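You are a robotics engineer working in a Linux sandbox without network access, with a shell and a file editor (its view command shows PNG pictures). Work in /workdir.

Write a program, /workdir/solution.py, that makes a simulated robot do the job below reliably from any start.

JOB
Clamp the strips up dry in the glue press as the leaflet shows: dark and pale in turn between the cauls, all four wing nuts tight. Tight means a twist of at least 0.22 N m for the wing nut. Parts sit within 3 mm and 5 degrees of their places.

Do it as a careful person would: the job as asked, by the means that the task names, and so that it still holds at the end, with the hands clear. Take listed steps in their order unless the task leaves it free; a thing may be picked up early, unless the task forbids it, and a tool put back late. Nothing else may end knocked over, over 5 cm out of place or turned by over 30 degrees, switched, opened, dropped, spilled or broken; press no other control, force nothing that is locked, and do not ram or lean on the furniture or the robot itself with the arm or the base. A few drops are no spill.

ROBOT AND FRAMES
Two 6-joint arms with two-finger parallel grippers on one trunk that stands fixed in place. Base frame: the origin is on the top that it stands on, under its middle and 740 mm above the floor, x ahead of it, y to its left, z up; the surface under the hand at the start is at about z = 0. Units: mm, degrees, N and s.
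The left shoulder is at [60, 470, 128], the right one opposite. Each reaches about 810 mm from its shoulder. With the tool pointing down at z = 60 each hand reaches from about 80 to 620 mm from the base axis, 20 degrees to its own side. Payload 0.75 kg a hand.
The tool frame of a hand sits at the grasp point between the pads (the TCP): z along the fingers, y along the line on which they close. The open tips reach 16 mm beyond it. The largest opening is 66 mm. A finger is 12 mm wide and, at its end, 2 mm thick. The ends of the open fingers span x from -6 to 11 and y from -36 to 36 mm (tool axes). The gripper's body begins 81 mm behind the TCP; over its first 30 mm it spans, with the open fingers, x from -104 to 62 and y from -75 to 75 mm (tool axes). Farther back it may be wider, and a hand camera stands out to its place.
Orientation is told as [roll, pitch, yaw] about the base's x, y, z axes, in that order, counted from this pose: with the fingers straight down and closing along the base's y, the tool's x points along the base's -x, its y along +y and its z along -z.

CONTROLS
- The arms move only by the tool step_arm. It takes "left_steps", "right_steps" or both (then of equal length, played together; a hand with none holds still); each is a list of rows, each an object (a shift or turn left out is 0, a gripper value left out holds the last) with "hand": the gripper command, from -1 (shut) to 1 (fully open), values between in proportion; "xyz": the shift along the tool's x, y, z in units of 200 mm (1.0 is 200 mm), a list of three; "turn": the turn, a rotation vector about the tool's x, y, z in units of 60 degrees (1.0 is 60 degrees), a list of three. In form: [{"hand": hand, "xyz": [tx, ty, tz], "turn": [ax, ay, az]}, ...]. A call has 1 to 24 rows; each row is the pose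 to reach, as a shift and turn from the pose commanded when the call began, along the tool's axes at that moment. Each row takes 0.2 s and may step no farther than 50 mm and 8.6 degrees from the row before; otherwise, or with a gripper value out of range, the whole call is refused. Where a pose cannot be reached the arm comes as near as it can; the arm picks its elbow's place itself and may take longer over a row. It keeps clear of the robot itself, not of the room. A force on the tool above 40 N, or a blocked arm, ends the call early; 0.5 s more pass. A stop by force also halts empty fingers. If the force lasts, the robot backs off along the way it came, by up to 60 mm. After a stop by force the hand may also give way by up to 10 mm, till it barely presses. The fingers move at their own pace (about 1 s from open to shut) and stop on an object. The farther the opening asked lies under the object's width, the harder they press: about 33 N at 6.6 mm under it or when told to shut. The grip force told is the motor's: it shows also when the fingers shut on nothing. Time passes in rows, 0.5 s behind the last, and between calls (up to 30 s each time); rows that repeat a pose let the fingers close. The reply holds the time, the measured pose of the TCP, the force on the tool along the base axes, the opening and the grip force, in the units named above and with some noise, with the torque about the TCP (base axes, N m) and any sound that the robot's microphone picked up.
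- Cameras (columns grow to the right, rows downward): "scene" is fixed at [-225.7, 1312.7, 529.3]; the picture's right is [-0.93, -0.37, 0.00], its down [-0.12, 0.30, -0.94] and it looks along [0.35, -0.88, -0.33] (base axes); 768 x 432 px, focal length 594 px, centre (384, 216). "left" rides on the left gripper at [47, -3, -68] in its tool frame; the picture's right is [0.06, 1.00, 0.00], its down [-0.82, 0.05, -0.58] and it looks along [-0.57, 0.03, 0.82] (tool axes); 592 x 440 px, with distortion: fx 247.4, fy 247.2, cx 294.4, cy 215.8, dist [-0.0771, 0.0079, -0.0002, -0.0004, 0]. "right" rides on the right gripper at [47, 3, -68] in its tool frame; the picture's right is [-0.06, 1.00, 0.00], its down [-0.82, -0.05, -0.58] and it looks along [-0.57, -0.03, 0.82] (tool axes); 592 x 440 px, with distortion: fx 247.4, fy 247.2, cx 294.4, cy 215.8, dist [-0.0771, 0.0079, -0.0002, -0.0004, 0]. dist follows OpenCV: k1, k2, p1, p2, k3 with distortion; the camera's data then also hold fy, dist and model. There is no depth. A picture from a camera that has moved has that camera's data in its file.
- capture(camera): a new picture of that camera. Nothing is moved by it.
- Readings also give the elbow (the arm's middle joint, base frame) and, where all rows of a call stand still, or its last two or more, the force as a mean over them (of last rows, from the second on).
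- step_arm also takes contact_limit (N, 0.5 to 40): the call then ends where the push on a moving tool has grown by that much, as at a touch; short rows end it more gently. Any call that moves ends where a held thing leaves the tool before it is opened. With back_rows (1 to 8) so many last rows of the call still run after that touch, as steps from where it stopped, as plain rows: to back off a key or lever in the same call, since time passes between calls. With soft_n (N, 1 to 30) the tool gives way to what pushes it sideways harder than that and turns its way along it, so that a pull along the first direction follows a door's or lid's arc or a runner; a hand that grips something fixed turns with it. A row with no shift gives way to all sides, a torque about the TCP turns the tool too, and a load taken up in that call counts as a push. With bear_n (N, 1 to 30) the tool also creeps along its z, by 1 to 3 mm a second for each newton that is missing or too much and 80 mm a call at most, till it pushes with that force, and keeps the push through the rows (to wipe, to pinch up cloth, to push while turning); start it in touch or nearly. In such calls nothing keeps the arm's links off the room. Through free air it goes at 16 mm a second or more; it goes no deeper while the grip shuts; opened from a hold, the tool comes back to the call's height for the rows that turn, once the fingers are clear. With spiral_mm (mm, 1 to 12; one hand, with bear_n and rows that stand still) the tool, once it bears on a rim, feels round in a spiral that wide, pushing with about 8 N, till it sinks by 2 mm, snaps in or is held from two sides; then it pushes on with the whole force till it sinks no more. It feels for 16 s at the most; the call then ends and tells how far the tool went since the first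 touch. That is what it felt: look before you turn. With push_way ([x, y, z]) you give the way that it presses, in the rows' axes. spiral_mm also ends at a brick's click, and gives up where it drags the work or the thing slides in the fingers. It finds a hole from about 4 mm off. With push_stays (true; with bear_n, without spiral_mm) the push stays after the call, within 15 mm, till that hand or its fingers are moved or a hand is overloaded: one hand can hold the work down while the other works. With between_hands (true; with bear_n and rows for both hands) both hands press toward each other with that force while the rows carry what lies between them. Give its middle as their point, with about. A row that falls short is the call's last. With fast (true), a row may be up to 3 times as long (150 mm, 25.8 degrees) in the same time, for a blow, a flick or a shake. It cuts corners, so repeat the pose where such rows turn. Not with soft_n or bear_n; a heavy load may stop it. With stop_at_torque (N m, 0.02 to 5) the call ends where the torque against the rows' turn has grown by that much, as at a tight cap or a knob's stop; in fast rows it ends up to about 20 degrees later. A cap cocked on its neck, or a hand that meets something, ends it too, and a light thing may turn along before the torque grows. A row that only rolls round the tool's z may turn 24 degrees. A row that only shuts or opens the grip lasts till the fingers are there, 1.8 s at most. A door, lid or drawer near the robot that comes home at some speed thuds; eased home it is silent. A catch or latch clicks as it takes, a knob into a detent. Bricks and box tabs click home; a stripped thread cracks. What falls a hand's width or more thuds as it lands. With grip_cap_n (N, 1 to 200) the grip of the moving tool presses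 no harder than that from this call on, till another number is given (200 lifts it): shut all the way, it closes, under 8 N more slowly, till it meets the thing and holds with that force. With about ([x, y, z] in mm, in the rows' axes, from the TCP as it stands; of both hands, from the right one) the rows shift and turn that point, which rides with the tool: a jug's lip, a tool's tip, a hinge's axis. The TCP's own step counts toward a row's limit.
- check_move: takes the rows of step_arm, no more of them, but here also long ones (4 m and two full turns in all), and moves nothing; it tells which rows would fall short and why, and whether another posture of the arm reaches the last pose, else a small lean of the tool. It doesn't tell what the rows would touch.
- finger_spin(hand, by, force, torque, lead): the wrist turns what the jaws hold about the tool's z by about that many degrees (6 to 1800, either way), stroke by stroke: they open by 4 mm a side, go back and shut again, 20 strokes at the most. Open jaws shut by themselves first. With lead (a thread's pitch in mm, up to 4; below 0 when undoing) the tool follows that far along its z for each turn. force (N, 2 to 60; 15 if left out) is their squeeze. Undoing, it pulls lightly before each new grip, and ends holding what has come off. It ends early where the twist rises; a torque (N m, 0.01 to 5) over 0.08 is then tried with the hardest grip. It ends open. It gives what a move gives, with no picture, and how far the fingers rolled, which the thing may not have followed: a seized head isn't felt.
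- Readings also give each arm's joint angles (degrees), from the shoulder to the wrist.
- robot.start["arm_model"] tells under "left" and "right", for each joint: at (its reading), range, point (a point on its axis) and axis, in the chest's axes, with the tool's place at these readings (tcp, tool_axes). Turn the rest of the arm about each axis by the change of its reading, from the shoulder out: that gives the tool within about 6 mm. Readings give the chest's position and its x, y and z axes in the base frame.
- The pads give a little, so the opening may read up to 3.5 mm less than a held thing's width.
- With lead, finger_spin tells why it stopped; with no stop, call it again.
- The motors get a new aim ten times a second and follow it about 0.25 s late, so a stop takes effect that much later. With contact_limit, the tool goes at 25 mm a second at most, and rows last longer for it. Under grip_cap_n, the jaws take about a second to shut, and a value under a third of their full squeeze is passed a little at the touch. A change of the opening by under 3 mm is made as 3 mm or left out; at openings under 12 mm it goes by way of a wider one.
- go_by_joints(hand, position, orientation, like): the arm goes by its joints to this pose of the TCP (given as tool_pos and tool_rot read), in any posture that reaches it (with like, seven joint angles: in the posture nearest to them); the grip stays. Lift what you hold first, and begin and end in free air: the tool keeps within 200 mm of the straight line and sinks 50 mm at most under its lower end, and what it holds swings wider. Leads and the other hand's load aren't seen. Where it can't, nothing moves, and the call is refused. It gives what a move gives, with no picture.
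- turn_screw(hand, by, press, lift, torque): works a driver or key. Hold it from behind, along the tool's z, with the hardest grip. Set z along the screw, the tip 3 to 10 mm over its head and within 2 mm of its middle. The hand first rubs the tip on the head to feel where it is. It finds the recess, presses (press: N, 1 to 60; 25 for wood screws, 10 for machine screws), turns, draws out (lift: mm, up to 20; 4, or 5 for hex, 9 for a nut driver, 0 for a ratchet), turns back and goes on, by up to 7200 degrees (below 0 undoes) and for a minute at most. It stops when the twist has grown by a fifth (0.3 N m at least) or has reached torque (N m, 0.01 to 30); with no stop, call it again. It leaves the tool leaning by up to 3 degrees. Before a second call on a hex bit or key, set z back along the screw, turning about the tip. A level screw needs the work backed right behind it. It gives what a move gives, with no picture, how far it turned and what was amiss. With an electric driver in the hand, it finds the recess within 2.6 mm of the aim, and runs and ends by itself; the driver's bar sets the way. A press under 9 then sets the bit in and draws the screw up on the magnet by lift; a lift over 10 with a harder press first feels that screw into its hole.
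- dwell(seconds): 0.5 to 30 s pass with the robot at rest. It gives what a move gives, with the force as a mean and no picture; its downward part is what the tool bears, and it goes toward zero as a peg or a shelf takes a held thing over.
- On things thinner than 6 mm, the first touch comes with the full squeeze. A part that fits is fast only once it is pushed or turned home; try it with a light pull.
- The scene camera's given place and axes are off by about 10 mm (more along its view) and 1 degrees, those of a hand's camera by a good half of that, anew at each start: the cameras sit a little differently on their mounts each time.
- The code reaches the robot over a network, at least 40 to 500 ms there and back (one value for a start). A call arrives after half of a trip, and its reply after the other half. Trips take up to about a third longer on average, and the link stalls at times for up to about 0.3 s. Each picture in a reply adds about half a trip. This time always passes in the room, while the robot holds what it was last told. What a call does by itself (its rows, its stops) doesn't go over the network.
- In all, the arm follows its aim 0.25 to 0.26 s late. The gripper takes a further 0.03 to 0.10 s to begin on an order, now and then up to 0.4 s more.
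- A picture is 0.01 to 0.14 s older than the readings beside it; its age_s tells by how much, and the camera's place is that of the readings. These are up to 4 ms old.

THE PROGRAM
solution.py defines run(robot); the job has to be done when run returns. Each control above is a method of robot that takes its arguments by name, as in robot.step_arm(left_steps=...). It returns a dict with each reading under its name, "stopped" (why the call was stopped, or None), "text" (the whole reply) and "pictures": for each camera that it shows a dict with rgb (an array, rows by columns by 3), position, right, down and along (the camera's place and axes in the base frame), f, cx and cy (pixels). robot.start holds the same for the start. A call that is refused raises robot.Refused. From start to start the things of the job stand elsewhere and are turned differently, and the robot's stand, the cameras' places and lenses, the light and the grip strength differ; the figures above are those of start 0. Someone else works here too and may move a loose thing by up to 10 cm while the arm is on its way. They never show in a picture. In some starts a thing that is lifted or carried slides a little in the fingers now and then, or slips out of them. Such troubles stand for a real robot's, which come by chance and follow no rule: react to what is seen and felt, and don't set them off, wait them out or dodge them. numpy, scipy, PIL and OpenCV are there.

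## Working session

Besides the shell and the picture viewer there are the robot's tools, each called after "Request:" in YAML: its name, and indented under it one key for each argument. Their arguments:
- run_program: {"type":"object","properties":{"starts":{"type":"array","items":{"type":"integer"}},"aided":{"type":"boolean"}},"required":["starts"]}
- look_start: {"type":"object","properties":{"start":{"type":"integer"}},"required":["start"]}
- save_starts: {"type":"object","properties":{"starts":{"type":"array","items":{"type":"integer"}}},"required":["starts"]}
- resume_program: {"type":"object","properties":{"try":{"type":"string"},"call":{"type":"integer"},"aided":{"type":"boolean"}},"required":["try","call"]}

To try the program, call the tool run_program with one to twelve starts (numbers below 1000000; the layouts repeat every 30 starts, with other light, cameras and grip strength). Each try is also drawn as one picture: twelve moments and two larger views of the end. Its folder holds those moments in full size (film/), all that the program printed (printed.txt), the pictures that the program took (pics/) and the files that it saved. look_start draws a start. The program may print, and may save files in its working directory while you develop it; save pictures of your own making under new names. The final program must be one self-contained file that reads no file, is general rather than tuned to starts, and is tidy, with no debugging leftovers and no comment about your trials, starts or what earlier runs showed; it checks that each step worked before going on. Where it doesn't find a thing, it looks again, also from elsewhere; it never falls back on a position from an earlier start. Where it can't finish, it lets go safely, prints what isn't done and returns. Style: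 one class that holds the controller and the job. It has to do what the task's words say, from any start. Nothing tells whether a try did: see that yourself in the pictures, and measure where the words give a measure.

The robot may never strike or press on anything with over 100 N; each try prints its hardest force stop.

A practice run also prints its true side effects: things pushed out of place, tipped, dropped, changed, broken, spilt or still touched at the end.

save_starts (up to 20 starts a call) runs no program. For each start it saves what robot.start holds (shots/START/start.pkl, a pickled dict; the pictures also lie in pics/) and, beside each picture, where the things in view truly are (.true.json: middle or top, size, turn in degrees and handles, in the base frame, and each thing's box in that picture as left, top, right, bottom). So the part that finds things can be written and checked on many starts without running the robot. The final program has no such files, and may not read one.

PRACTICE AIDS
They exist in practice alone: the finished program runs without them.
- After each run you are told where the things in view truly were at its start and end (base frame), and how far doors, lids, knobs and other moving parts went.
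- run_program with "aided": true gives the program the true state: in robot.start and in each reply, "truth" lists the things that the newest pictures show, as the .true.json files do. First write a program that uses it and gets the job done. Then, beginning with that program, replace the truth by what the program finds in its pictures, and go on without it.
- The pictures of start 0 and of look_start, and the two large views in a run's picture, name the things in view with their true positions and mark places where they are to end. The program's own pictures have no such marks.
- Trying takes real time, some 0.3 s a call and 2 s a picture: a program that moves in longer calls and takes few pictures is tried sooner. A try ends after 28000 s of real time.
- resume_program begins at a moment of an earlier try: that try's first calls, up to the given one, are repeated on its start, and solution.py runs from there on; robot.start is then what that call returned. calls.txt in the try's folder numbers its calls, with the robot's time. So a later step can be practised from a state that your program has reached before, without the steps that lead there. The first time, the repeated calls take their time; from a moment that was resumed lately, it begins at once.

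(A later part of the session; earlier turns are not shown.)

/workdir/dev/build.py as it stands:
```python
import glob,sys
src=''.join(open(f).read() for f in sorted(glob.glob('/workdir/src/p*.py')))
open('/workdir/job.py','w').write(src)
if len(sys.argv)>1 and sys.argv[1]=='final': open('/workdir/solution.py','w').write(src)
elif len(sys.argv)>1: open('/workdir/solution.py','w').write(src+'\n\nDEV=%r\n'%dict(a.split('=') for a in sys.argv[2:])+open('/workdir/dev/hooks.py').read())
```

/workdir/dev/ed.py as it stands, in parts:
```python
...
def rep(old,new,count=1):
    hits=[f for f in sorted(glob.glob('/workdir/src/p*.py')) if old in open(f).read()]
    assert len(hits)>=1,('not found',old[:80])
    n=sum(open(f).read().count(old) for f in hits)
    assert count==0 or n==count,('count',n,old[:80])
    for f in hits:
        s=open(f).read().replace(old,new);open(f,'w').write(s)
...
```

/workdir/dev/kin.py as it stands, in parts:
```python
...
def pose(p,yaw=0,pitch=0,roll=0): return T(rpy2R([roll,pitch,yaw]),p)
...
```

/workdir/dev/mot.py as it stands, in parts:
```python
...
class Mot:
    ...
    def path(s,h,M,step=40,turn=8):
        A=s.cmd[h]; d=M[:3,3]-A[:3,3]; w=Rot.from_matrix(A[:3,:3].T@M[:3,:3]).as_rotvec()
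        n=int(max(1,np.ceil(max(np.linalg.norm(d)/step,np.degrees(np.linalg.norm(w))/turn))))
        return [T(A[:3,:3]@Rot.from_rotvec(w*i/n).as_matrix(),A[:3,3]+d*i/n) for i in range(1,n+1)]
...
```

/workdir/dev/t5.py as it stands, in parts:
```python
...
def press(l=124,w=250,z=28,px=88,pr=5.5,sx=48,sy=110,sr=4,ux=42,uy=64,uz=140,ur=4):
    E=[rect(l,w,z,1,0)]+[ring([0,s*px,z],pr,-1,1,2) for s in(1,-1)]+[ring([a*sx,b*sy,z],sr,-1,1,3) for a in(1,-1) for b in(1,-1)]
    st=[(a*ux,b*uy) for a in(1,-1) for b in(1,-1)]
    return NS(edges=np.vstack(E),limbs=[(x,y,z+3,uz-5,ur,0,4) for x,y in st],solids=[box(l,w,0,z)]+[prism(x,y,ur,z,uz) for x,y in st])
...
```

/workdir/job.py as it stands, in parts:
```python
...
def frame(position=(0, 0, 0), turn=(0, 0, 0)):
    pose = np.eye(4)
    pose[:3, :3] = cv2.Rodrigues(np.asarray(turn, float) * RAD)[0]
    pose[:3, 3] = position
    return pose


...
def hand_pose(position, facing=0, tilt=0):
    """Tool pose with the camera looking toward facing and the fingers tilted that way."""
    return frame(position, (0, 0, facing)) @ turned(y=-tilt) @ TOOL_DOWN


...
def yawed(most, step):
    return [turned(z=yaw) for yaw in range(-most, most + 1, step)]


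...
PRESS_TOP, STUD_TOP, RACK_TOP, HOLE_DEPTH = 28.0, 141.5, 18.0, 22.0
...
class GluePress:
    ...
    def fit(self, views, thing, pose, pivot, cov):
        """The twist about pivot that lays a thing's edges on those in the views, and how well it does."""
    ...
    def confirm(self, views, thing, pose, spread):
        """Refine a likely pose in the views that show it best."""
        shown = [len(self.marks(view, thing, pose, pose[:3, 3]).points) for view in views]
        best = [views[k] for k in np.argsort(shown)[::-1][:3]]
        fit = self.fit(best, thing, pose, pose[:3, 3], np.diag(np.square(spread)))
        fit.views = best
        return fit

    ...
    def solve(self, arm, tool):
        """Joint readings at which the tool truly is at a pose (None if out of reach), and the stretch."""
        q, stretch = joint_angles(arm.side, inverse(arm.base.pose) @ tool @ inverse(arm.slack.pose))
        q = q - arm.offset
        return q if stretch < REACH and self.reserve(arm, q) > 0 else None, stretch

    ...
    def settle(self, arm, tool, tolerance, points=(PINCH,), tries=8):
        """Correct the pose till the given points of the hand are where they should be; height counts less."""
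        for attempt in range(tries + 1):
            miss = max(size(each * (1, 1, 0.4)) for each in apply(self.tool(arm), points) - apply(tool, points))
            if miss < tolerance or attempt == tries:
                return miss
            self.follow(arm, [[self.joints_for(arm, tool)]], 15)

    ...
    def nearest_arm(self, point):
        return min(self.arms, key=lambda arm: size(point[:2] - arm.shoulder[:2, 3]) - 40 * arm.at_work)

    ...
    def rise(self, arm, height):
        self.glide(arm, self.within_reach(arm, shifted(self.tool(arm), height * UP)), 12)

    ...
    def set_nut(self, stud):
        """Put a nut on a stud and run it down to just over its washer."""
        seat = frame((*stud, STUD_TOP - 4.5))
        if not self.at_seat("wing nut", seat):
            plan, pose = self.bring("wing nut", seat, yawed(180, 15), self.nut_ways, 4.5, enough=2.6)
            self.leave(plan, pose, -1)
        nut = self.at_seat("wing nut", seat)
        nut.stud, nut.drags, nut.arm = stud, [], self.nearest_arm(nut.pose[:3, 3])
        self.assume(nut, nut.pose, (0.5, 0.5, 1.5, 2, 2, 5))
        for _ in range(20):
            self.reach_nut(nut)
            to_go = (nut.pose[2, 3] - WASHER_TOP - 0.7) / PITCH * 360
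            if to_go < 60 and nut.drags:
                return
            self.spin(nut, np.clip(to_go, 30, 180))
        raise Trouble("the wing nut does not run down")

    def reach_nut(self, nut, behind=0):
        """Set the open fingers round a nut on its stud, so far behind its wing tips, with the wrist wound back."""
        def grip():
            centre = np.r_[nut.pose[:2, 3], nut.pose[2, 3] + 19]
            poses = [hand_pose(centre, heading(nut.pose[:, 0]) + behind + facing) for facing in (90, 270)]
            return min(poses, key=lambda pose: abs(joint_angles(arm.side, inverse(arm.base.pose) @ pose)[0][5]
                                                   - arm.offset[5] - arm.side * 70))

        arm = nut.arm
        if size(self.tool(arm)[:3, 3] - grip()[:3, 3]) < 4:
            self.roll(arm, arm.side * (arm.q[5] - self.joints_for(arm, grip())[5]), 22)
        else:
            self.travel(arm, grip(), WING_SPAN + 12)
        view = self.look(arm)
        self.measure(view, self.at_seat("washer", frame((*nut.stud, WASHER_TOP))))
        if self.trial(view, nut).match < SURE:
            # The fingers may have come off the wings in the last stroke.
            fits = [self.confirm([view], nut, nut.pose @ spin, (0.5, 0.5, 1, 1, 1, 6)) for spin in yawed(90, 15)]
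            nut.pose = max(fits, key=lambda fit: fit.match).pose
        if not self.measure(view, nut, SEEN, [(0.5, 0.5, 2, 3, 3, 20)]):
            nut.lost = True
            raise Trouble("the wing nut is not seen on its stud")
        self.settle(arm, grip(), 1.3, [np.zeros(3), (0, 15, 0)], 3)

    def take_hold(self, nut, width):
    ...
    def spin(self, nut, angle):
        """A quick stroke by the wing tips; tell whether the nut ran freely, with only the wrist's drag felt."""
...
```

```bash
cd /workdir/runs; grep -v "identify" 040_start1/log.txt | grep -B22 -A14 "\[731\] !!" | cut -c1-240; echo ------; grep -v "identify" 040_start2/log.txt | grep -B22 -A10 "\[720\] !!" | cut -c1-240
```

```text
   [708] settle 0 -> 1.19 (tol 1.3) [-0.   0.7 -2.3]
   [708] nut [ 41.54  64.54 133.33] head 171 lean 1.0 q6 -19 right
   [709] grip 42.2 force 30.8
   [710] stroke went 179 w 42.2 drag 0.14 [0.18]
   [713] see washer: ok 0.68 n46 twist [-0.29  0.02  0.12 -0.06 -0.06  0.03]
   [713] see wing nut: ok 0.61*/0.60 n228 twist [ 0.   -0.04  0.03 -0.12 -0.02 -0.08]
   [714] settle 1 -> 1.24 (tol 1.3) [ 0.4  1.  -5.5] [-0.5 -0.9 -1.5]
   [714] nut [ 41.56  64.17 133.2 ] head -9 lean 0.7 q6 -20 right
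   [715] grip 43.9 force 31.3
   [716] stroke went 180 w 43.9 drag 0.15 [0.14]
   [719] see washer: ok 0.61 n40 twist [-0.25 -0.27  0.07 -0.04 -0.05  0.02]
   [719] see wing nut: ok 0.65*/0.65 n193 twist [ 0.02 -0.05 -0.11 -0.17 -0.42 -0.22]
   [722] settle 3 -> 0.71 (tol 1.3) [-0.7 -0.9  8.7] [-0.4  1.4  3.9] [-1.6 -0.8 -0.7] [-0.6  0.4 -0.4]
   [722] nut [ 41.56  64.11 132.5 ] head 172 lean 0.7 q6 -20 right
   [723] grip 43.9 force 30.3
   [724] stroke went 179 w 43.9 drag 0.14 [0.13]
   [727] see washer: ok 0.67 n44 twist [-0.26 -0.04  0.02 -0.02 -0.08  0.03]
   [727] see wing nut: ok 0.59*/0.59 n225 twist [-0.02  0.01 -0.01  0.04  0.12  0.18]
   [729] settle 2 -> 0.97 (tol 1.3) [ 2.   1.5 -2.8] [ 1.2  0.9 -2.6] [ 0.9  0.1 -0.9]
   [729] nut [ 41.62  64.17 131.68] head -8 lean 0.7 q6 -21 right
== stage 21 persist ['set_nut', (-42, -64)] call 729 wall 1059 cpu 356
   [729] plan wing nut: right cost 4.8 gap 10.7 fall 0 open 19.247871632449133 | at [ 506. -153.   46.] lean 10 q6 114 str 545 -> at [ 472. -206.   38.] lean 57 q6 -23 str 472 (1.4s)
   [731] !! stopped in row 4 (right hand): the force on the tool passed its limit at 40 N (the readings are from after the | []
Trying again, as the right arm was stopped.
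   [731] recover
   [733] plan wing nut: right cost 4.8 gap 10.7 fall 0 open 19.247871632449133 | at [ 506. -153.   46.] lean 10 q6 114 str 546 -> at [ 472. -206.   38.] lean 57 q6 -23 str 472 (1.6s)
   [737] see wing nut: ok 0.62 n116 twist [-0.09  0.69 -0.3  -5.49 -0.35  0.52]
   [739] see wing nut: ok 0.63 n128 twist [ 0.01  0.07 -0.3   0.85  0.24  0.  ]
   [741] settle 2 -> 1.90 (tol 1.2) [ 0.4 -0.2  3.8] [ 2.2 -0.1 -0.7] [-0.8  1.3 -2.8]
   [744] settle 1 -> 0.23 (tol 0.8) [-0.4  0.4 -2.2] [-0.1 -0.  -0.4]
   [745] grip 10.4 force 31.1
   [747] see wing nut held: ok 0.64*/0.64/0.64 n133 twist [ 1.14  0.13  0.99  0.17  0.3  -0.67]
   [750] see wing nut held: ok 0.63*/0.66/0.65 n134 twist [-0.13 -0.15  0.1  -0.2  -0.14 -0.17]
   [752] settle 1 -> 1.44 (tol 1.5) [1.1 1.7 0.7] [-0.8  1.2  0.7]
   [757] see wing nut: ok 0.65 n105 twist [ 1.04 -1.97 -0.04  0.2   0.1   0.41]
   [757] plan wing nut: right cost 0.2 gap 5.0 fall 0.0 open 57.0 | at [ 466. -193.   40.] lean 5 q6 -46 str 495 -> at [ 248. -113.  159.] lean 5 q6 3 str 451 (0.2s)
   [759] see wing nut: ok 0.58 n146 twist [ 0.21 -0.44 -0.06  0.27  0.01  0.42]
------
   [700] settle 1 -> 0.77 (tol 1.3) [1.1 1.4 1. ] [-0.7 -0.3  0.1]
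   [700] nut [ 41.42  64.41 133.06] head 171 lean 1.0 q6 -22 right
   [701] grip 43.8 force 26.0
   [702] stroke went 180 w 43.8 drag 0.15 [0.13]
   [705] see washer: ok 0.61 n34 twist [ 0.03  0.25  0.18 -0.05  0.1  -0.01]
   [705] see wing nut: ok 0.67*/0.68 n180 twist [-0.01 -0.09 -0.28  0.1   0.02 -0.01]
   [706] settle 1 -> 0.92 (tol 1.3) [-1.6 -2.2  1.3] [0.6 0.3 1.4]
   [706] nut [ 41.41  64.36 132.22] head -8 lean 1.1 q6 -22 right
   [707] grip 43.8 force 25.9
   [708] stroke went 136 w 43.8 drag 0.15 [0.14]
   [711] see washer: ok 0.55 n33 twist [-0.07 -0.01 -0.07  0.04  0.06 -0.  ]
   [711] see wing nut: ok 0.66*/0.66 n185 twist [-0.41 -0.    0.81 -0.01 -0.48 -1.24]
   [712] settle 1 -> 0.63 (tol 1.3) [1.4 1.9 1.1] [-0.4  0.  -1.3]
   [712] nut [ 41.09  64.37 132.38] head -146 lean 1.2 q6 -65 right
   [713] grip 42.3 force 26.2
   [714] stroke went 180 w 42.3 drag 0.14 [0.11]
   [717] see washer: ok 0.49 n32 twist [-0.24  0.49  0.36 -0.13 -0.17 -0.06]
   [717] see wing nut: ok 0.63*/0.63 n179 twist [-0.05 -0.09 -0.53  0.4   0.45  0.02]
   [718] settle 1 -> 1.26 (tol 1.3) [ 0.1 -1.8  0.9] [ 1.   0.8 -0.2]
   [718] nut [ 41.03  64.39 131.4 ] head 34 lean 1.4 q6 -65 right
== stage 21 persist ['set_nut', (-42, -64)] call 718 wall 859 cpu 205
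   [718] plan wing nut: right cost 5.2 gap 8.4 fall 0 open 19.50916995184288 | at [525. -73.  47.] lean 30 q6 59 str 551 -> at [ 477. -298.   38.] lean 57 q6 -45 str 466 (0.5s)
   [720] !! stopped in row 7 (right hand): the force on the tool passed its limit at 40 N (the readings are from after the | []
Trying again, as the right arm was stopped.
   [720] recover
   [722] plan wing nut: right cost 5.2 gap 8.4 fall 0 open 19.50916995184288 | at [525. -73.  47.] lean 30 q6 59 str 551 -> at [ 477. -298.   38.] lean 57 q6 -45 str 465 (0.5s)
   [725] see wing nut: ok 0.66 n141 twist [ 1.01 -0.12 -0.47  0.18 -4.11 -0.5 ]
   [727] see wing nut: ok 0.65 n130 twist [-0.03  0.03 -0.07  0.08  0.79 -0.3 ]
   [728] settle 1 -> 0.85 (tol 1.2) [ 1.  -1.8  3.5] [ 0.2  0.5 -1.7]
   [733] settle 3 -> 0.62 (tol 0.8) [-0.6  1.   1.6] [-1.1 -0.1 -3.2] [1.1 1.4 2.6] [-0.2  0.5 -0.7]
   [734] grip 10.4 force 25.7
   [736] see wing nut held: ok 0.71*/0.72/0.66 n116 twist [ 0.4  -0.29  0.37  0.32  1.67 -0.44]
   [739] see wing nut held: ok 0.55/0.65*/0.65 n119 twist [-0.83  0.78 -0.74 -0.01 -1.11 -1.62]
```

View /workdir/runs/040_start1/film.png

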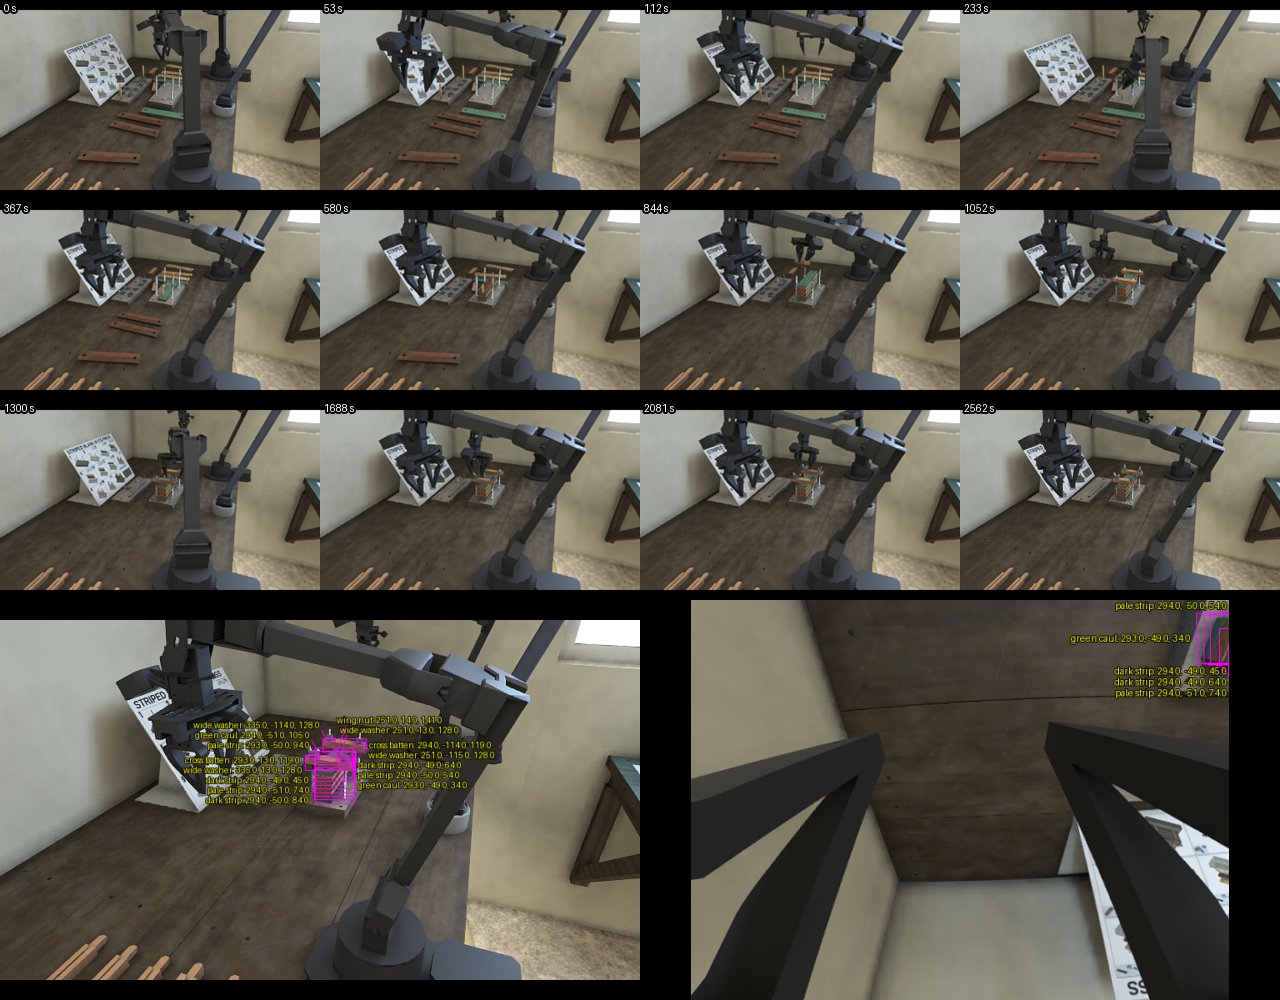

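```bash
cd /workdir/runs; for r in 039_start3 040_start1 040_start2 040_start4 040_start5; do echo $r; awk '/== stage (19|20|21|22)/{n=0; printf "\n"} /== stage 23/{exit} /plan wing nut/{match($0,/-> at.*lean [0-9]+/); p=substr($0,RSTART+RLENGTH-7,7)} /poke/ && p{printf "%s | %s ", p, substr($0,index($0,"poke")+5)} /\] nut \[/{n++; if(n<5){gsub(/[\[\]]/," "); printf " z%s/l%s", $5, $9}}' $r/log.txt; echo; done
```

```text
039_start3

lean 35 | True off [-0.19  0.44 -4.14] lean 0.3  z137.02/l1.1 z136.15/l1.3 z135.53/l1.4 z134.36/l1.7
lean 15 | True off [ 0.08 -0.3  -3.91] lean 0.3  z137.54/l1.6 z137.31/l2.0 z136.54/l1.9 z136.1/l1.9
lean 20 | True off [ 0.25  0.72 -4.13] lean 0.3  z136.72/l1.2 z135.98/l1.1 z135.28/l1.4 z134.55/l1.2
 lean 5 | True off [-0.01  0.15 -3.22] lean 0.6  z137.14/l1.3 z136.44/l1.2 z135.79/l1.2 z135.07/l1.4
040_start1

lean 35 | True off [ 0.1  -0.75 -4.58] lean 0.3  z136.55/l1.7 z136.67/l1.7 z135.66/l1.6 z134.94/l1.6
lean 35 | True off [-0.13  0.52 -4.04] lean 0.4  z137.89/l1.5 z137.39/l1.0 z136.6/l1.3 z136.01/l0.8
 lean 5 | True off [-0.02 -0.12 -4.31] lean 0.2  z136.94/l1.4 z136.32/l1.5 z135.75/l1.5 z135.03/l1.3
 lean 0 | True off [-0.31  0.17 -3.81] lean 0.0  z137.49/l1.3 z136.99/l1.1 z136.37/l1.1 z135.71/l1.1
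040_start2

lean 15 | True off [ 1.24  0.59 -5.29] lean 0.2  z136.4/l1.3 z136.25/l0.9 z135.7/l1.0 z135.03/l1.0
 lean 5 | True off [-0.51  0.02 -4.26] lean 0.2  z137.03/l1.2 z136.92/l0.9 z136.1/l1.0 z135.74/l0.8
 lean 5 | True off [ 0.49 -0.29 -4.79] lean 0.2  z136.29/l1.0 z135.96/l0.9 z135.27/l1.0 z134.68/l1.2
 lean 5 | True off [-0.26 -0.32 -4.21] lean 0.2  z137.24/l1.2 z136.54/l1.1 z135.93/l1.0 z135.29/l1.1
040_start4

lean 30 | True off [ 0.09 -0.82 -4.28] lean 0.1  z136.82/l0.8 z136.33/l1.1 z135.73/l1.1 z135.07/l1.1
lean 15 | True off [-0.17  0.35 -3.25] lean 0.4  z136.48/l1.2 z136.2/l1.3 z135.63/l1.3 z135.09/l1.4
lean 20 | True off [ 0.28  0.38 -4.02] lean 0.2  z136.31/l1.5 z136.14/l1.0 z135.15/l1.3 z134.97/l1.1
lean 10 | True off [ 0.11  0.51 -4.78] lean 0.2  z137.03/l1.1 z136.59/l1.0 z135.93/l1.1 z135.31/l1.0
040_start5

lean 35 | True off [ 0.79 -2.57 -5.45] lean 0.9  z136.45/l0.9 z139.44/l11.6 z137.42/l1.6 z137.03/l1.5
lean 35 | True off [ 0.32  0.7  -4.22] lean 0.5 
```

```bash
cd /workdir/runs; for r in 040_start1 040_start2 040_start4 040_start5; do echo $r; grep "== stage" $r/log.txt | awk '{for(i=1;i<=NF;i++) if($i=="call") printf "%s:%s ", $3, $(i+1)}'; echo; grep "poke False" $r/log.txt; grep -c "poke True" $r/log.txt; grep "NO " $r/log.txt | grep -v "see press\|see rack\|see washer: NO" | cut -c1-150; done
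```

```text
040_start1
1:0 2:67 3:102 4:126 5:163 6:193 7:218 8:243 9:280 10:313 11:337 12:361 13:391 14:415 15:439 16:465 17:490 18:514 19:538 20:628 21:729 22:835 23:947 
20
   [246] see pale strip: NO 0.01 n220 twist [ 0.8  -7.42 -0.02  0.    0.    2.29]
   [361] see guide pin: NO 0.00 n0 twist [0. 0. 0. 0. 0. 0.]
   [361] see guide pin: NO 0.00 n0 twist [0. 0. 0. 0. 0. 0.]
040_start2
1:0 2:69 3:98 4:126 5:159 6:195 7:222 8:254 9:283 10:317 11:348 12:374 13:407 14:432 15:442 16:490 17:515 18:537 19:560 20:633 21:718 22:816 23:915 
20
   [374] see guide pin: NO 0.00 n0 twist [0. 0. 0. 0. 0. 0.]
   [374] see guide pin: NO 0.00 n0 twist [0. 0. 0. 0. 0. 0.]
040_start4
1:0 2:67 3:98 4:125 5:153 6:180 7:213 8:244 9:284 10:311 11:342 12:387 13:411 14:441 15:451 16:477 17:503 18:531 19:555 20:650 21:728 22:802 23:882 
20
   [248] see pale strip: NO 0.04 n238 twist [-0.53 -2.79 -0.01 -0.    0.01  0.59]
   [387] see guide pin: NO 0.00 n0 twist [0. 0. 0. 0. 0. 0.]
   [387] see guide pin: NO 0.00 n0 twist [0. 0. 0. 0. 0. 0.]
040_start5
1:0 2:67 3:97 4:129 5:165 6:200 7:228 8:255 9:287 10:320 11:347 12:383 13:416 14:469 15:479 16:501 17:528 18:552 19:576 20:685 
19
   [383] see guide pin: NO 0.00 n0 twist [0. 0. 0. 0. 0. 0.]
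   [383] see guide pin: NO 0.00 n0 twist [0. 0. 0. 0. 0. 0.]
   [617] see wing nut: NO 0.26/0.37* n160 twist [ 1.07  1.46 -3.95 -6.74 -5.2   4.48]
```

```bash
cd /workdir/dev; cat crop.py; python3 crop.py 040_start5 150 100 450 340 1.3 595 597 602 611 617 628; grep -n "settle" ../runs/040_start5/log.txt | grep "\[59[0-9]\]\|\[6[01][0-9]\]"
```

```text
import sys,cv2,glob,numpy as np
# crop.py run x0 y0 x1 y1 scale calls...  (coordinates in the 1x picture); raw=1 env for raw view
import os
run=sys.argv[1];x0,y0,x1,y1=[int(2*float(a)) for a in sys.argv[2:6]];k=float(sys.argv[6]);F=sorted(glob.glob(f'/workdir/runs/{run}*/ov/*.jpg'));S=[]
for a in sys.argv[7:]:
    lo,hi=(a.split('-')*2)[:2];S+=[f for f in F if int(lo)<=int(f[-8:-4])<=int(hi)]
I=[]
for f in S:
    im=cv2.resize(cv2.imread(f)[y0:y1,x0:x1],None,fx=k/2,fy=k/2,interpolation=cv2.INTER_CUBIC);cv2.putText(im,f[-8:-4],(5,20),0,.6,(0,255,255),2);I.append(im)
cols=max(1,min(len(I),1700//I[0].shape[1]))
while len(I)%cols:I.append(0*I[0])
cv2.imwrite('/workdir/v/m.png',np.vstack([np.hstack(I[i:i+cols]) for i in range(0,len(I),cols)]))
342:   [591] settle 1 -> 0.69 (tol 1.5) [ 0.1 -1.5  0.9] [-0.2  0.1 -1.6]
344:   [593] settle 0 -> 0.41 (tol 0.8) [ 0.4 -0.   0.3]
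350:   [605] settle 3 -> 2.30 (tol 1.3) [1.7 2.7 0.4] [-1.3 -1.6  0.8] [-1.9  0.7 -2.9] [-2.2  0.4  1.7]
357:   [612] settle 1 -> 1.27 (tol 1.3) [-0.5  1.1  4.9] [-0.5  0.9 -1.5]
```

View /workdir/v/m.png

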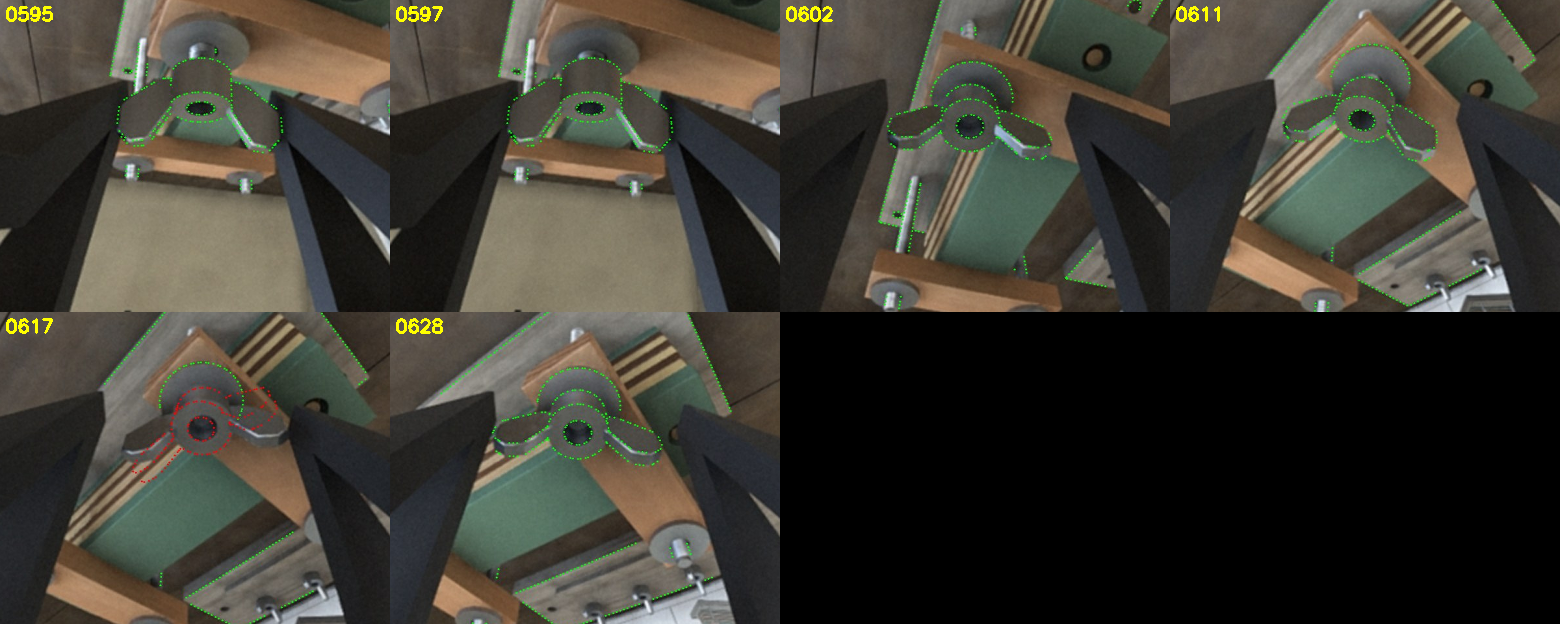

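```bash
cd /workdir/dev; cat ed.py; cat > /tmp/e.py <<'EOF'
import sys; sys.path.insert(0,'/workdir/dev')
from ed import *
rep("""        nut.stud, nut.drags, nut.arm = stud, [], self.nearest_arm(nut.pose[:3, 3])
""","""        nut.stud, nut.drags = stud, []
        nut.arm = min(self.arms, key=lambda arm: self.solve(arm, hand_pose(nut.pose[:3, 3]))[1])
""")
rep("""            if to_go < 60 and nut.drags:
                return
            self.spin(nut, np.clip(to_go, 30, 180))
""","""            if to_go < 60 and nut.drags:
                return self.rise(nut.arm, 35)
            self.spin(nut, np.clip(to_go, 30, 180))
""")
rep("""            fits = [self.confirm([view], nut, nut.pose @ spin, (0.5, 0.5, 1, 1, 1, 6)) for spin in yawed(90, 15)]
            nut.pose = max(fits, key=lambda fit: fit.match).pose
""","""            upright = self.press.pose @ frame((*nut.stud, min(nut.pose[2, 3], STUD_TOP - 4.5)))
            poses = [nut.pose] + [upright @ spin for spin in yawed(90, 15)]
            nut.pose = max((self.confirm([view], nut, pose, (0.5, 0.5, 1, 1, 1, 6)) for pose in poses),
                           key=lambda fit: fit.match).pose
""")
rep("""        self.settle(arm, grip(), 1.3, [np.zeros(3), (0, 15, 0)], 3)
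""","""        self.settle(arm, grip(), 1.3, [np.zeros(3), (0, 15, 0)])
""")
EOF
python3 /tmp/e.py; python3 build.py dev views=0; python3 -c "
import sys; sys.path.insert(0,'/workdir'); import solution"
```

```text
import glob
def rep(old,new,count=1):
    hits=[f for f in sorted(glob.glob('/workdir/src/p*.py')) if old in open(f).read()]
    assert len(hits)>=1,('not found',old[:80])
    n=sum(open(f).read().count(old) for f in hits)
    assert count==0 or n==count,('count',n,old[:80])
    for f in hits:
        s=open(f).read().replace(old,new);open(f,'w').write(s)
def func(name,new):
    """replace a whole def (method or function) by new text"""
    import re
    for f in sorted(glob.glob('/workdir/src/p*.py')):
        s=open(f).read();m=re.search(r'^( *)(@staticmethod\n *)?def '+name+r'\(',s,re.M)
        if m:
            ind=len(m.group(1));L=s[m.start():].split('\n');k=2 if m.group(2) else 1
            while k<len(L) and (not L[k].strip() or len(L[k])-len(L[k].lstrip())>ind):k+=1
            tail='\n'.join(L[k:]);new=new.strip('\n')
            open(f,'w').write(s[:m.start()]+(new+('\n\n' if ind and (tail.startswith(' ') or not tail) else '\n\n\n') if new else '')+tail);return
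    raise KeyError(name)
```

Request:
run_program:
  starts: [5,6,7,8,9,10]

```text
start 5: the program ran to its end; ended at 2365 s after 1127 calls; force stops 0; side effects: none; picture: runs/041_start5/film.png
truly, at the start (base frame, mm): green caul middle [323.0, 122.0, 6.0], turned -7.0 degrees; dark strip middle [329.0, 207.0, 5.0], turned -2.0 degrees; pale strip middle [414.0, -306.0, 5.0], turned -9.0 degrees; dark strip middle [263.0, 290.0, 5.0], turned -5.0 degrees; pale strip middle [419.0, -412.0, 5.0], turned 6.0 degrees; dark strip middle [455.0, 440.0, 5.0], turned -44.0 degrees; pale strip middle [327.0, -525.0, 5.0], turned -8.0 degrees; green caul middle [315.0, -225.0, 6.0], turned 2.0 degrees; cross batten middle [510.0, 208.0, 8.0], turned -122.0 degrees; cross batten middle [397.0, -60.0, 8.0], turned -107.0 degrees; guide pin middle [498.0, 90.0, 54.0], turned -90.0 degrees; guide pin middle [498.0, -190.0, 54.0], turned -90.0 degrees; wide washer middle [470.0, 43.0, 28.0], turned -90.0 degrees; wide washer middle [470.0, -19.0, 28.0], turned -90.0 degrees; wide washer middle [470.0, -81.0, 28.0], turned -90.0 degrees; wide washer middle [470.0, -143.0, 28.0], turned -90.0 degrees
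truly, at the end (base frame, mm): green caul middle [293.0, -49.0, 105.0], turned -90.0 degrees; dark strip middle [294.0, -50.0, 45.0], turned -90.0 degrees; pale strip middle [294.0, -51.0, 54.0], turned 90.0 degrees; dark strip middle [293.0, -50.0, 64.0], turned -90.0 degrees; pale strip middle [294.0, -50.0, 74.0], turned 90.0 degrees; dark strip middle [294.0, -49.0, 84.0], turned -90.0 degrees; pale strip middle [293.0, -50.0, 94.0], turned 90.0 degrees; green caul middle [293.0, -50.0, 34.0], turned 90.0 degrees; cross batten middle [293.0, 15.0, 119.0], turned -179.0 degrees; cross batten middle [293.0, -114.0, 119.0], turned 179.0 degrees; guide pin middle [293.0, 38.0, 57.0], turned -101.0 degrees; wide washer middle [251.0, 14.0, 128.0], turned -22.0 degrees; wide washer middle [334.0, 14.0, 128.0], turned -21.0 degrees; wide washer middle [334.0, -114.0, 128.0], turned -158.0 degrees; wide washer middle [251.0, -114.0, 128.0], turned 156.0 degrees; wing nut middle [335.0, 14.0, 141.0], turned 13.0 degrees
   [144] !! stopped in row 10 (left hand): the held thing left the tool; the commanded pose is now the measured one | ['heard: thud']
Trying again, as the left arm was stopped.
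found green caul 153 moved [   4.24   63.27 -161.52] lean 2 placed False
   [1066] !! stopped in row 20 (right hand): the held thing left the tool; the commanded pose is now the measured one | []
>> twists [np.float64(0.41), np.float64(0.41), np.float64(0.39), np.float64(0.42)] z [np.float64(130.5), np.float64(130.3), np.float64(129.5), np.float64(128.5)]
Done: the strips are clamped up and all four wing nuts are tight.
end: stage 23 call 1127 pics 251 wall 1485 cpu 319

start 6: the program ran to its end; ended at 2534 s after 1121 calls; force stops 0; side effects: none; picture: runs/041_start6/film.png
truly, at the start (base frame, mm): green caul middle [281.0, 189.0, 6.0], turned -1.0 degrees; dark strip middle [269.0, 263.0, 5.0], turned 6.0 degrees; pale strip middle [318.0, -271.0, 5.0], turned -2.0 degrees; dark strip middle [338.0, 334.0, 5.0], turned 0.0 degrees; pale strip middle [338.0, -334.0, 5.0], turned 0.0 degrees; dark strip middle [383.0, 498.0, 5.0], turned -28.0 degrees; pale strip middle [314.0, -464.0, 5.0], turned 135.0 degrees; green caul middle [298.0, -194.0, 6.0], turned -3.0 degrees; cross batten middle [407.0, 74.0, 8.0], turned -83.0 degrees; cross batten middle [389.0, -65.0, 8.0], turned -72.0 degrees; guide pin middle [500.0, 128.0, 54.0], turned -89.0 degrees; guide pin middle [506.0, -152.0, 54.0], turned -89.0 degrees; wide washer middle [473.0, 81.0, 28.0], turned -89.0 degrees; wide washer middle [475.0, 19.0, 28.0], turned -89.0 degrees; wide washer middle [476.0, -43.0, 28.0], turned -89.0 degrees; wide washer middle [477.0, -105.0, 28.0], turned -89.0 degrees
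truly, at the end (base frame, mm): green caul middle [293.0, 0.0, 34.0], turned -90.0 degrees; dark strip middle [292.0, 0.0, 45.0], turned -90.0 degrees; pale strip middle [292.0, 0.0, 54.0], turned 90.0 degrees; dark strip middle [292.0, 0.0, 64.0], turned -90.0 degrees; pale strip middle [292.0, 0.0, 74.0], turned 90.0 degrees; dark strip middle [292.0, 0.0, 84.0], turned -90.0 degrees; pale strip middle [292.0, -1.0, 94.0], turned -90.0 degrees; green caul middle [292.0, 0.0, 105.0], turned 90.0 degrees; cross batten middle [293.0, 63.0, 119.0], turned -180.0 degrees; cross batten middle [293.0, -65.0, 119.0], turned 0.0 degrees; wide washer middle [251.0, 64.0, 128.0], turned -44.0 degrees; wide washer middle [334.0, 64.0, 128.0], turned -22.0 degrees; wing nut middle [251.0, 64.0, 141.0], turned 30.0 degrees; wing nut middle [335.0, 64.0, 141.0], turned 30.0 degrees; wing nut middle [251.0, -64.0, 141.0], turned -120.0 degrees; sash stile middle [303.0, 710.0, 13.0], turned -90.0 degrees
   [957] !! stopped in row 9 (left hand): the held thing left the tool; the commanded pose is now the measured one | []
   [1017] !! stopped in row 13 (right hand): the held thing left the tool; the commanded pose is now the measured one | []
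Trying again, as the arm has no clear way.
   [1046] !! stopped in row 22 (right hand): the held thing left the tool; the commanded pose is now the measured one | []
>> twists [np.float64(0.39), np.float64(0.41), np.float64(0.5), np.float64(0.43)] z [np.float64(130.1), np.float64(129.8), np.float64(129.1), np.float64(130.2)]
Done: the strips are clamped up and all four wing nuts are tight.
end: stage 23 call 1121 pics 250 wall 1540 cpu 291

start 7: the program ran to its end; ended at 2055 s after 1026 calls; force stops 0; side effects: none; picture: runs/041_start7/film.png
truly, at the start (base frame, mm): green caul middle [224.0, 125.0, 6.0], turned -1.0 degrees; dark strip middle [338.0, 206.0, 5.0], turned -1.0 degrees; pale strip middle [322.0, -315.0, 5.0], turned 5.0 degrees; dark strip middle [230.0, 273.0, 5.0], turned 0.0 degrees; pale strip middle [272.0, -389.0, 5.0], turned 0.0 degrees; dark strip middle [338.0, 421.0, 5.0], turned 66.0 degrees; pale strip middle [284.0, -476.0, 5.0], turned 1.0 degrees; green caul middle [205.0, -229.0, 6.0], turned 5.0 degrees; cross batten middle [301.0, 25.0, 8.0], turned -97.0 degrees; cross batten middle [298.0, -118.0, 8.0], turned -84.0 degrees; guide pin middle [398.0, 90.0, 54.0], turned -90.0 degrees; guide pin middle [398.0, -190.0, 54.0], turned -90.0 degrees; wide washer middle [370.0, 43.0, 28.0], turned -90.0 degrees; wide washer middle [370.0, -19.0, 28.0], turned -90.0 degrees; wide washer middle [370.0, -81.0, 28.0], turned -90.0 degrees; wide washer middle [370.0, -143.0, 28.0], turned -90.0 degrees
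truly, at the end (base frame, mm): green caul middle [193.0, -50.0, 34.0], turned -90.0 degrees; dark strip middle [194.0, -51.0, 45.0], turned -90.0 degrees; pale strip middle [194.0, -51.0, 54.0], turned 90.0 degrees; dark strip middle [193.0, -50.0, 64.0], turned -90.0 degrees; pale strip middle [193.0, -50.0, 74.0], turned 90.0 degrees; dark strip middle [193.0, -50.0, 84.0], turned -90.0 degrees; pale strip middle [194.0, -51.0, 94.0], turned 90.0 degrees; green caul middle [194.0, -51.0, 105.0], turned 90.0 degrees; cross batten middle [194.0, 13.0, 119.0], turned 180.0 degrees; cross batten middle [193.0, -113.0, 119.0], turned 0.0 degrees; guide pin middle [193.0, 38.0, 57.0], turned -56.0 degrees; wide washer middle [235.0, 14.0, 128.0], turned -23.0 degrees; wing nut middle [235.0, 14.0, 141.0], turned 0.0 degrees; wing nut middle [151.0, 14.0, 141.0], turned -15.0 degrees; wing nut middle [235.0, -114.0, 141.0], turned -64.0 degrees; sash mullion middle [323.0, 660.0, 8.0], turned -90.0 degrees
>> twists [np.float64(0.44), np.float64(0.42), np.float64(0.51), np.float64(0.37)] z [np.float64(130.5), np.float64(129.9), np.float64(130.2), np.float64(129.8)]
Done: the strips are clamped up and all four wing nuts are tight.
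end: stage 23 call 1026 pics 240 wall 1409 cpu 333

start 8: the program ran to its end; ended at 494 s after 273 calls; force stops 0; side effects: none; picture: runs/041_start8/film.png
truly, at the start (base frame, mm): green caul middle [258.0, 168.0, 6.0], turned -7.0 degrees; dark strip middle [238.0, 252.0, 5.0], turned 0.0 degrees; pale strip middle [252.0, -266.0, 5.0], turned -3.0 degrees; dark strip middle [158.0, 345.0, 5.0], turned 15.0 degrees; pale strip middle [288.0, -334.0, 5.0], turned 0.0 degrees; dark strip middle [367.0, 506.0, 5.0], turned 157.0 degrees; pale strip middle [325.0, -451.0, 5.0], turned 31.0 degrees; green caul middle [210.0, -180.0, 6.0], turned 7.0 degrees; cross batten middle [454.0, 312.0, 8.0], turned -57.0 degrees; cross batten middle [357.0, -2.0, 8.0], turned -98.0 degrees; guide pin middle [448.0, 140.0, 54.0], turned -90.0 degrees; guide pin middle [448.0, -140.0, 54.0], turned -90.0 degrees; wide washer middle [420.0, 93.0, 28.0], turned -90.0 degrees; wide washer middle [420.0, 31.0, 28.0], turned -90.0 degrees; wide washer middle [420.0, -31.0, 28.0], turned -90.0 degrees; wide washer middle [420.0, -93.0, 28.0], turned -90.0 degrees
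truly, at the end (base frame, mm): green caul middle [258.0, 168.0, 6.0], turned -7.0 degrees; dark strip middle [244.0, 0.0, 45.0], turned -90.0 degrees; pale strip middle [243.0, -1.0, 55.0], turned 90.0 degrees; dark strip middle [158.0, 345.0, 5.0], turned 15.0 degrees; pale strip middle [288.0, -334.0, 5.0], turned 0.0 degrees; dark strip middle [367.0, 506.0, 5.0], turned 157.0 degrees; pale strip middle [325.0, -451.0, 5.0], turned 31.0 degrees; green caul middle [244.0, -1.0, 34.0], turned 90.0 degrees; cross batten middle [454.0, 312.0, 8.0], turned -57.0 degrees; cross batten middle [357.0, -2.0, 8.0], turned -98.0 degrees; guide pin middle [243.0, 88.0, 57.0], turned -56.0 degrees; guide pin middle [243.0, -88.0, 57.0], turned -123.0 degrees; wide washer middle [420.0, 93.0, 28.0], turned -90.0 degrees; wide washer middle [420.0, 31.0, 28.0], turned -90.0 degrees; wide washer middle [420.0, -31.0, 28.0], turned -90.0 degrees; wide washer middle [420.0, -93.0, 28.0], turned -90.0 degrees
   [239] !! None | ["left hand out of reach, approached as far as the arm can: row 2 (row 2: the arm would meet the robot's body; s"]
Trying again, as the left arm was stopped.
   [245] !! None | ["left hand out of reach, approached as far as the arm can: row 2 (row 2: the arm would meet the robot's body; s"]
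Trying again, as the left arm was stopped.
   [251] !! None | ["left hand out of reach, approached as far as the arm can: row 2 (row 2: the arm would meet the robot's body; s"]
Trying again, as the left arm was stopped.
   [257] !! None | ["left hand out of reach, approached as far as the arm can: row 2 (row 2: the arm would meet the robot's body; s"]
Trying again, as the left arm was stopped.
   [263] !! None | ["left hand out of reach, approached as far as the arm can: row 2 (row 2: the arm would meet the robot's body; s"]
Trying again, as the left arm was stopped.
   [269] !! None | ["left hand out of reach, approached as far as the arm can: row 2 (row 2: the arm would meet the robot's body; s"]
Not done, as the left arm was stopped: stack of cauls and strips, cross battens, washers, wing nuts, tightening.
end: stage 7 call 273 pics 79 wall 328 cpu 72

start 9: the program ran to its end; ended at 2250 s after 1091 calls; force stops 0; side effects: none; picture: runs/041_start9/film.png
truly, at the start (base frame, mm): green caul middle [267.0, 155.0, 6.0], turned 5.0 degrees; dark strip middle [289.0, 251.0, 5.0], turned 2.0 degrees; pale strip middle [286.0, -264.0, 5.0], turned -5.0 degrees; dark strip middle [315.0, 334.0, 5.0], turned -3.0 degrees; pale strip middle [301.0, -349.0, 5.0], turned 1.0 degrees; dark strip middle [382.0, 446.0, 5.0], turned -26.0 degrees; pale strip middle [297.0, -474.0, 5.0], turned -34.0 degrees; green caul middle [358.0, -189.0, 6.0], turned -4.0 degrees; cross batten middle [499.0, 295.0, 8.0], turned -178.0 degrees; cross batten middle [469.0, -348.0, 8.0], turned -100.0 degrees; guide pin middle [452.0, 164.0, 54.0], turned -89.0 degrees; guide pin middle [454.0, -116.0, 54.0], turned -89.0 degrees; wide washer middle [424.0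, 116.0, 28.0], turned -89.0 degrees; wide washer middle [425.0, 54.0, 28.0], turned -89.0 degrees; wide washer middle [425.0, -8.0, 28.0], turned -89.0 degrees; wide washer middle [426.0, -70.0, 28.0], turned -89.0 degrees
truly, at the end (base frame, mm): green caul middle [245.0, 0.0, 105.0], turned -90.0 degrees; dark strip middle [244.0, 0.0, 45.0], turned -90.0 degrees; pale strip middle [244.0, -1.0, 54.0], turned 90.0 degrees; dark strip middle [244.0, 0.0, 64.0], turned -90.0 degrees; pale strip middle [245.0, -1.0, 74.0], turned 90.0 degrees; dark strip middle [245.0, 0.0, 84.0], turned -90.0 degrees; pale strip middle [245.0, -1.0, 94.0], turned 90.0 degrees; green caul middle [244.0, -1.0, 34.0], turned 90.0 degrees; cross batten middle [243.0, 65.0, 119.0], turned -180.0 degrees; cross batten middle [243.0, -65.0, 119.0], turned 180.0 degrees; guide pin middle [244.0, 88.0, 57.0], turned -57.0 degrees; wide washer middle [284.0, 63.0, 128.0], turned -23.0 degrees; wide washer middle [201.0, 65.0, 128.0], turned -28.0 degrees; wide washer middle [284.0, -64.0, 128.0], turned -153.0 degrees; wide washer middle [201.0, -65.0, 128.0], turned 153.0 degrees; wing nut middle [201.0, 64.0, 141.0], turned -10.0 degrees
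>> twists [np.float64(0.37), np.float64(0.4), np.float64(0.4), np.float64(0.58)] z [np.float64(130.0), np.float64(129.9), np.float64(129.9), np.float64(129.9)]
Done: the strips are clamped up and all four wing nuts are tight.
end: stage 23 call 1091 pics 248 wall 1441 cpu 323

start 10: the program ran to its end; ended at 2753 s after 1216 calls; force stops 0; side effects: none; picture: runs/041_start10/film.png
truly, at the start (base frame, mm): green caul middle [332.0, 183.0, 6.0], turned -12.0 degrees; dark strip middle [341.0, 271.0, 5.0], turned 1.0 degrees; pale strip middle [338.0, -260.0, 5.0], turned 0.0 degrees; dark strip middle [296.0, 365.0, 5.0], turned -2.0 degrees; pale strip middle [334.0, -343.0, 5.0], turned 9.0 degrees; dark strip middle [316.0, 480.0, 5.0], turned -20.0 degrees; pale strip middle [505.0, -461.0, 5.0], turned -176.0 degrees; green caul middle [303.0, -180.0, 6.0], turned 9.0 degrees; cross batten middle [546.0, 287.0, 8.0], turned 84.0 degrees; cross batten middle [506.0, -251.0, 8.0], turned -84.0 degrees; guide pin middle [499.0, 140.0, 54.0], turned -88.0 degrees; guide pin middle [509.0, -139.0, 54.0], turned -88.0 degrees; wide washer middle [473.0, 92.0, 28.0], turned -88.0 degrees; wide washer middle [475.0, 30.0, 28.0], turned -88.0 degrees; wide washer middle [477.0, -32.0, 28.0], turned -88.0 degrees; wide washer middle [479.0, -94.0, 28.0], turned -88.0 degrees
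truly, at the end (base frame, mm): green caul middle [293.0, 1.0, 105.0], turned -90.0 degrees; dark strip middle [293.0, 0.0, 45.0], turned -90.0 degrees; pale strip middle [293.0, 0.0, 54.0], turned 90.0 degrees; dark strip middle [293.0, 0.0, 64.0], turned -90.0 degrees; pale strip middle [292.0, 0.0, 74.0], turned 90.0 degrees; dark strip middle [292.0, 0.0, 84.0], turned -90.0 degrees; pale strip middle [292.0, 0.0, 94.0], turned -90.0 degrees; green caul middle [293.0, 0.0, 34.0], turned 90.0 degrees; cross batten middle [293.0, 65.0, 119.0], turned 180.0 degrees; cross batten middle [294.0, -65.0, 119.0], turned -180.0 degrees; guide pin middle [292.0, 88.0, 57.0], turned 34.0 degrees; wide washer middle [252.0, 64.0, 128.0], turned -23.0 degrees; wide washer middle [335.0, 64.0, 128.0], turned -22.0 degrees; wide washer middle [251.0, -64.0, 128.0], turned -158.0 degrees; wide washer middle [334.0, -65.0, 128.0], turned -158.0 degrees; wing nut middle [251.0, 64.0, 141.0], turned 29.0 degrees
   [263] !! stopped in row 5 (left hand): the held thing left the tool; the commanded pose is now the measured one | []
Trying again, as the left arm was stopped.
found dark strip 272 moved [ -7.02   8.85 -69.62] lean 2 placed False
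   [348] !! stopped in row 7 (left hand): the held thing left the tool; the commanded pose is now the measured one | []
Trying again, as the left arm was stopped.
found dark strip 357 moved [ -2.75  -0.26 -35.19] lean 1 placed False
>> twists [np.float64(0.39), np.float64(0.42), np.float64(0.48), np.float64(0.36)] z [np.float64(130.0), np.float64(130.5), np.float64(129.9), np.float64(129.0)]
Done: the strips are clamped up and all four wing nuts are tight.
end: stage 23 call 1216 pics 258 wall 1588 cpu 284
```

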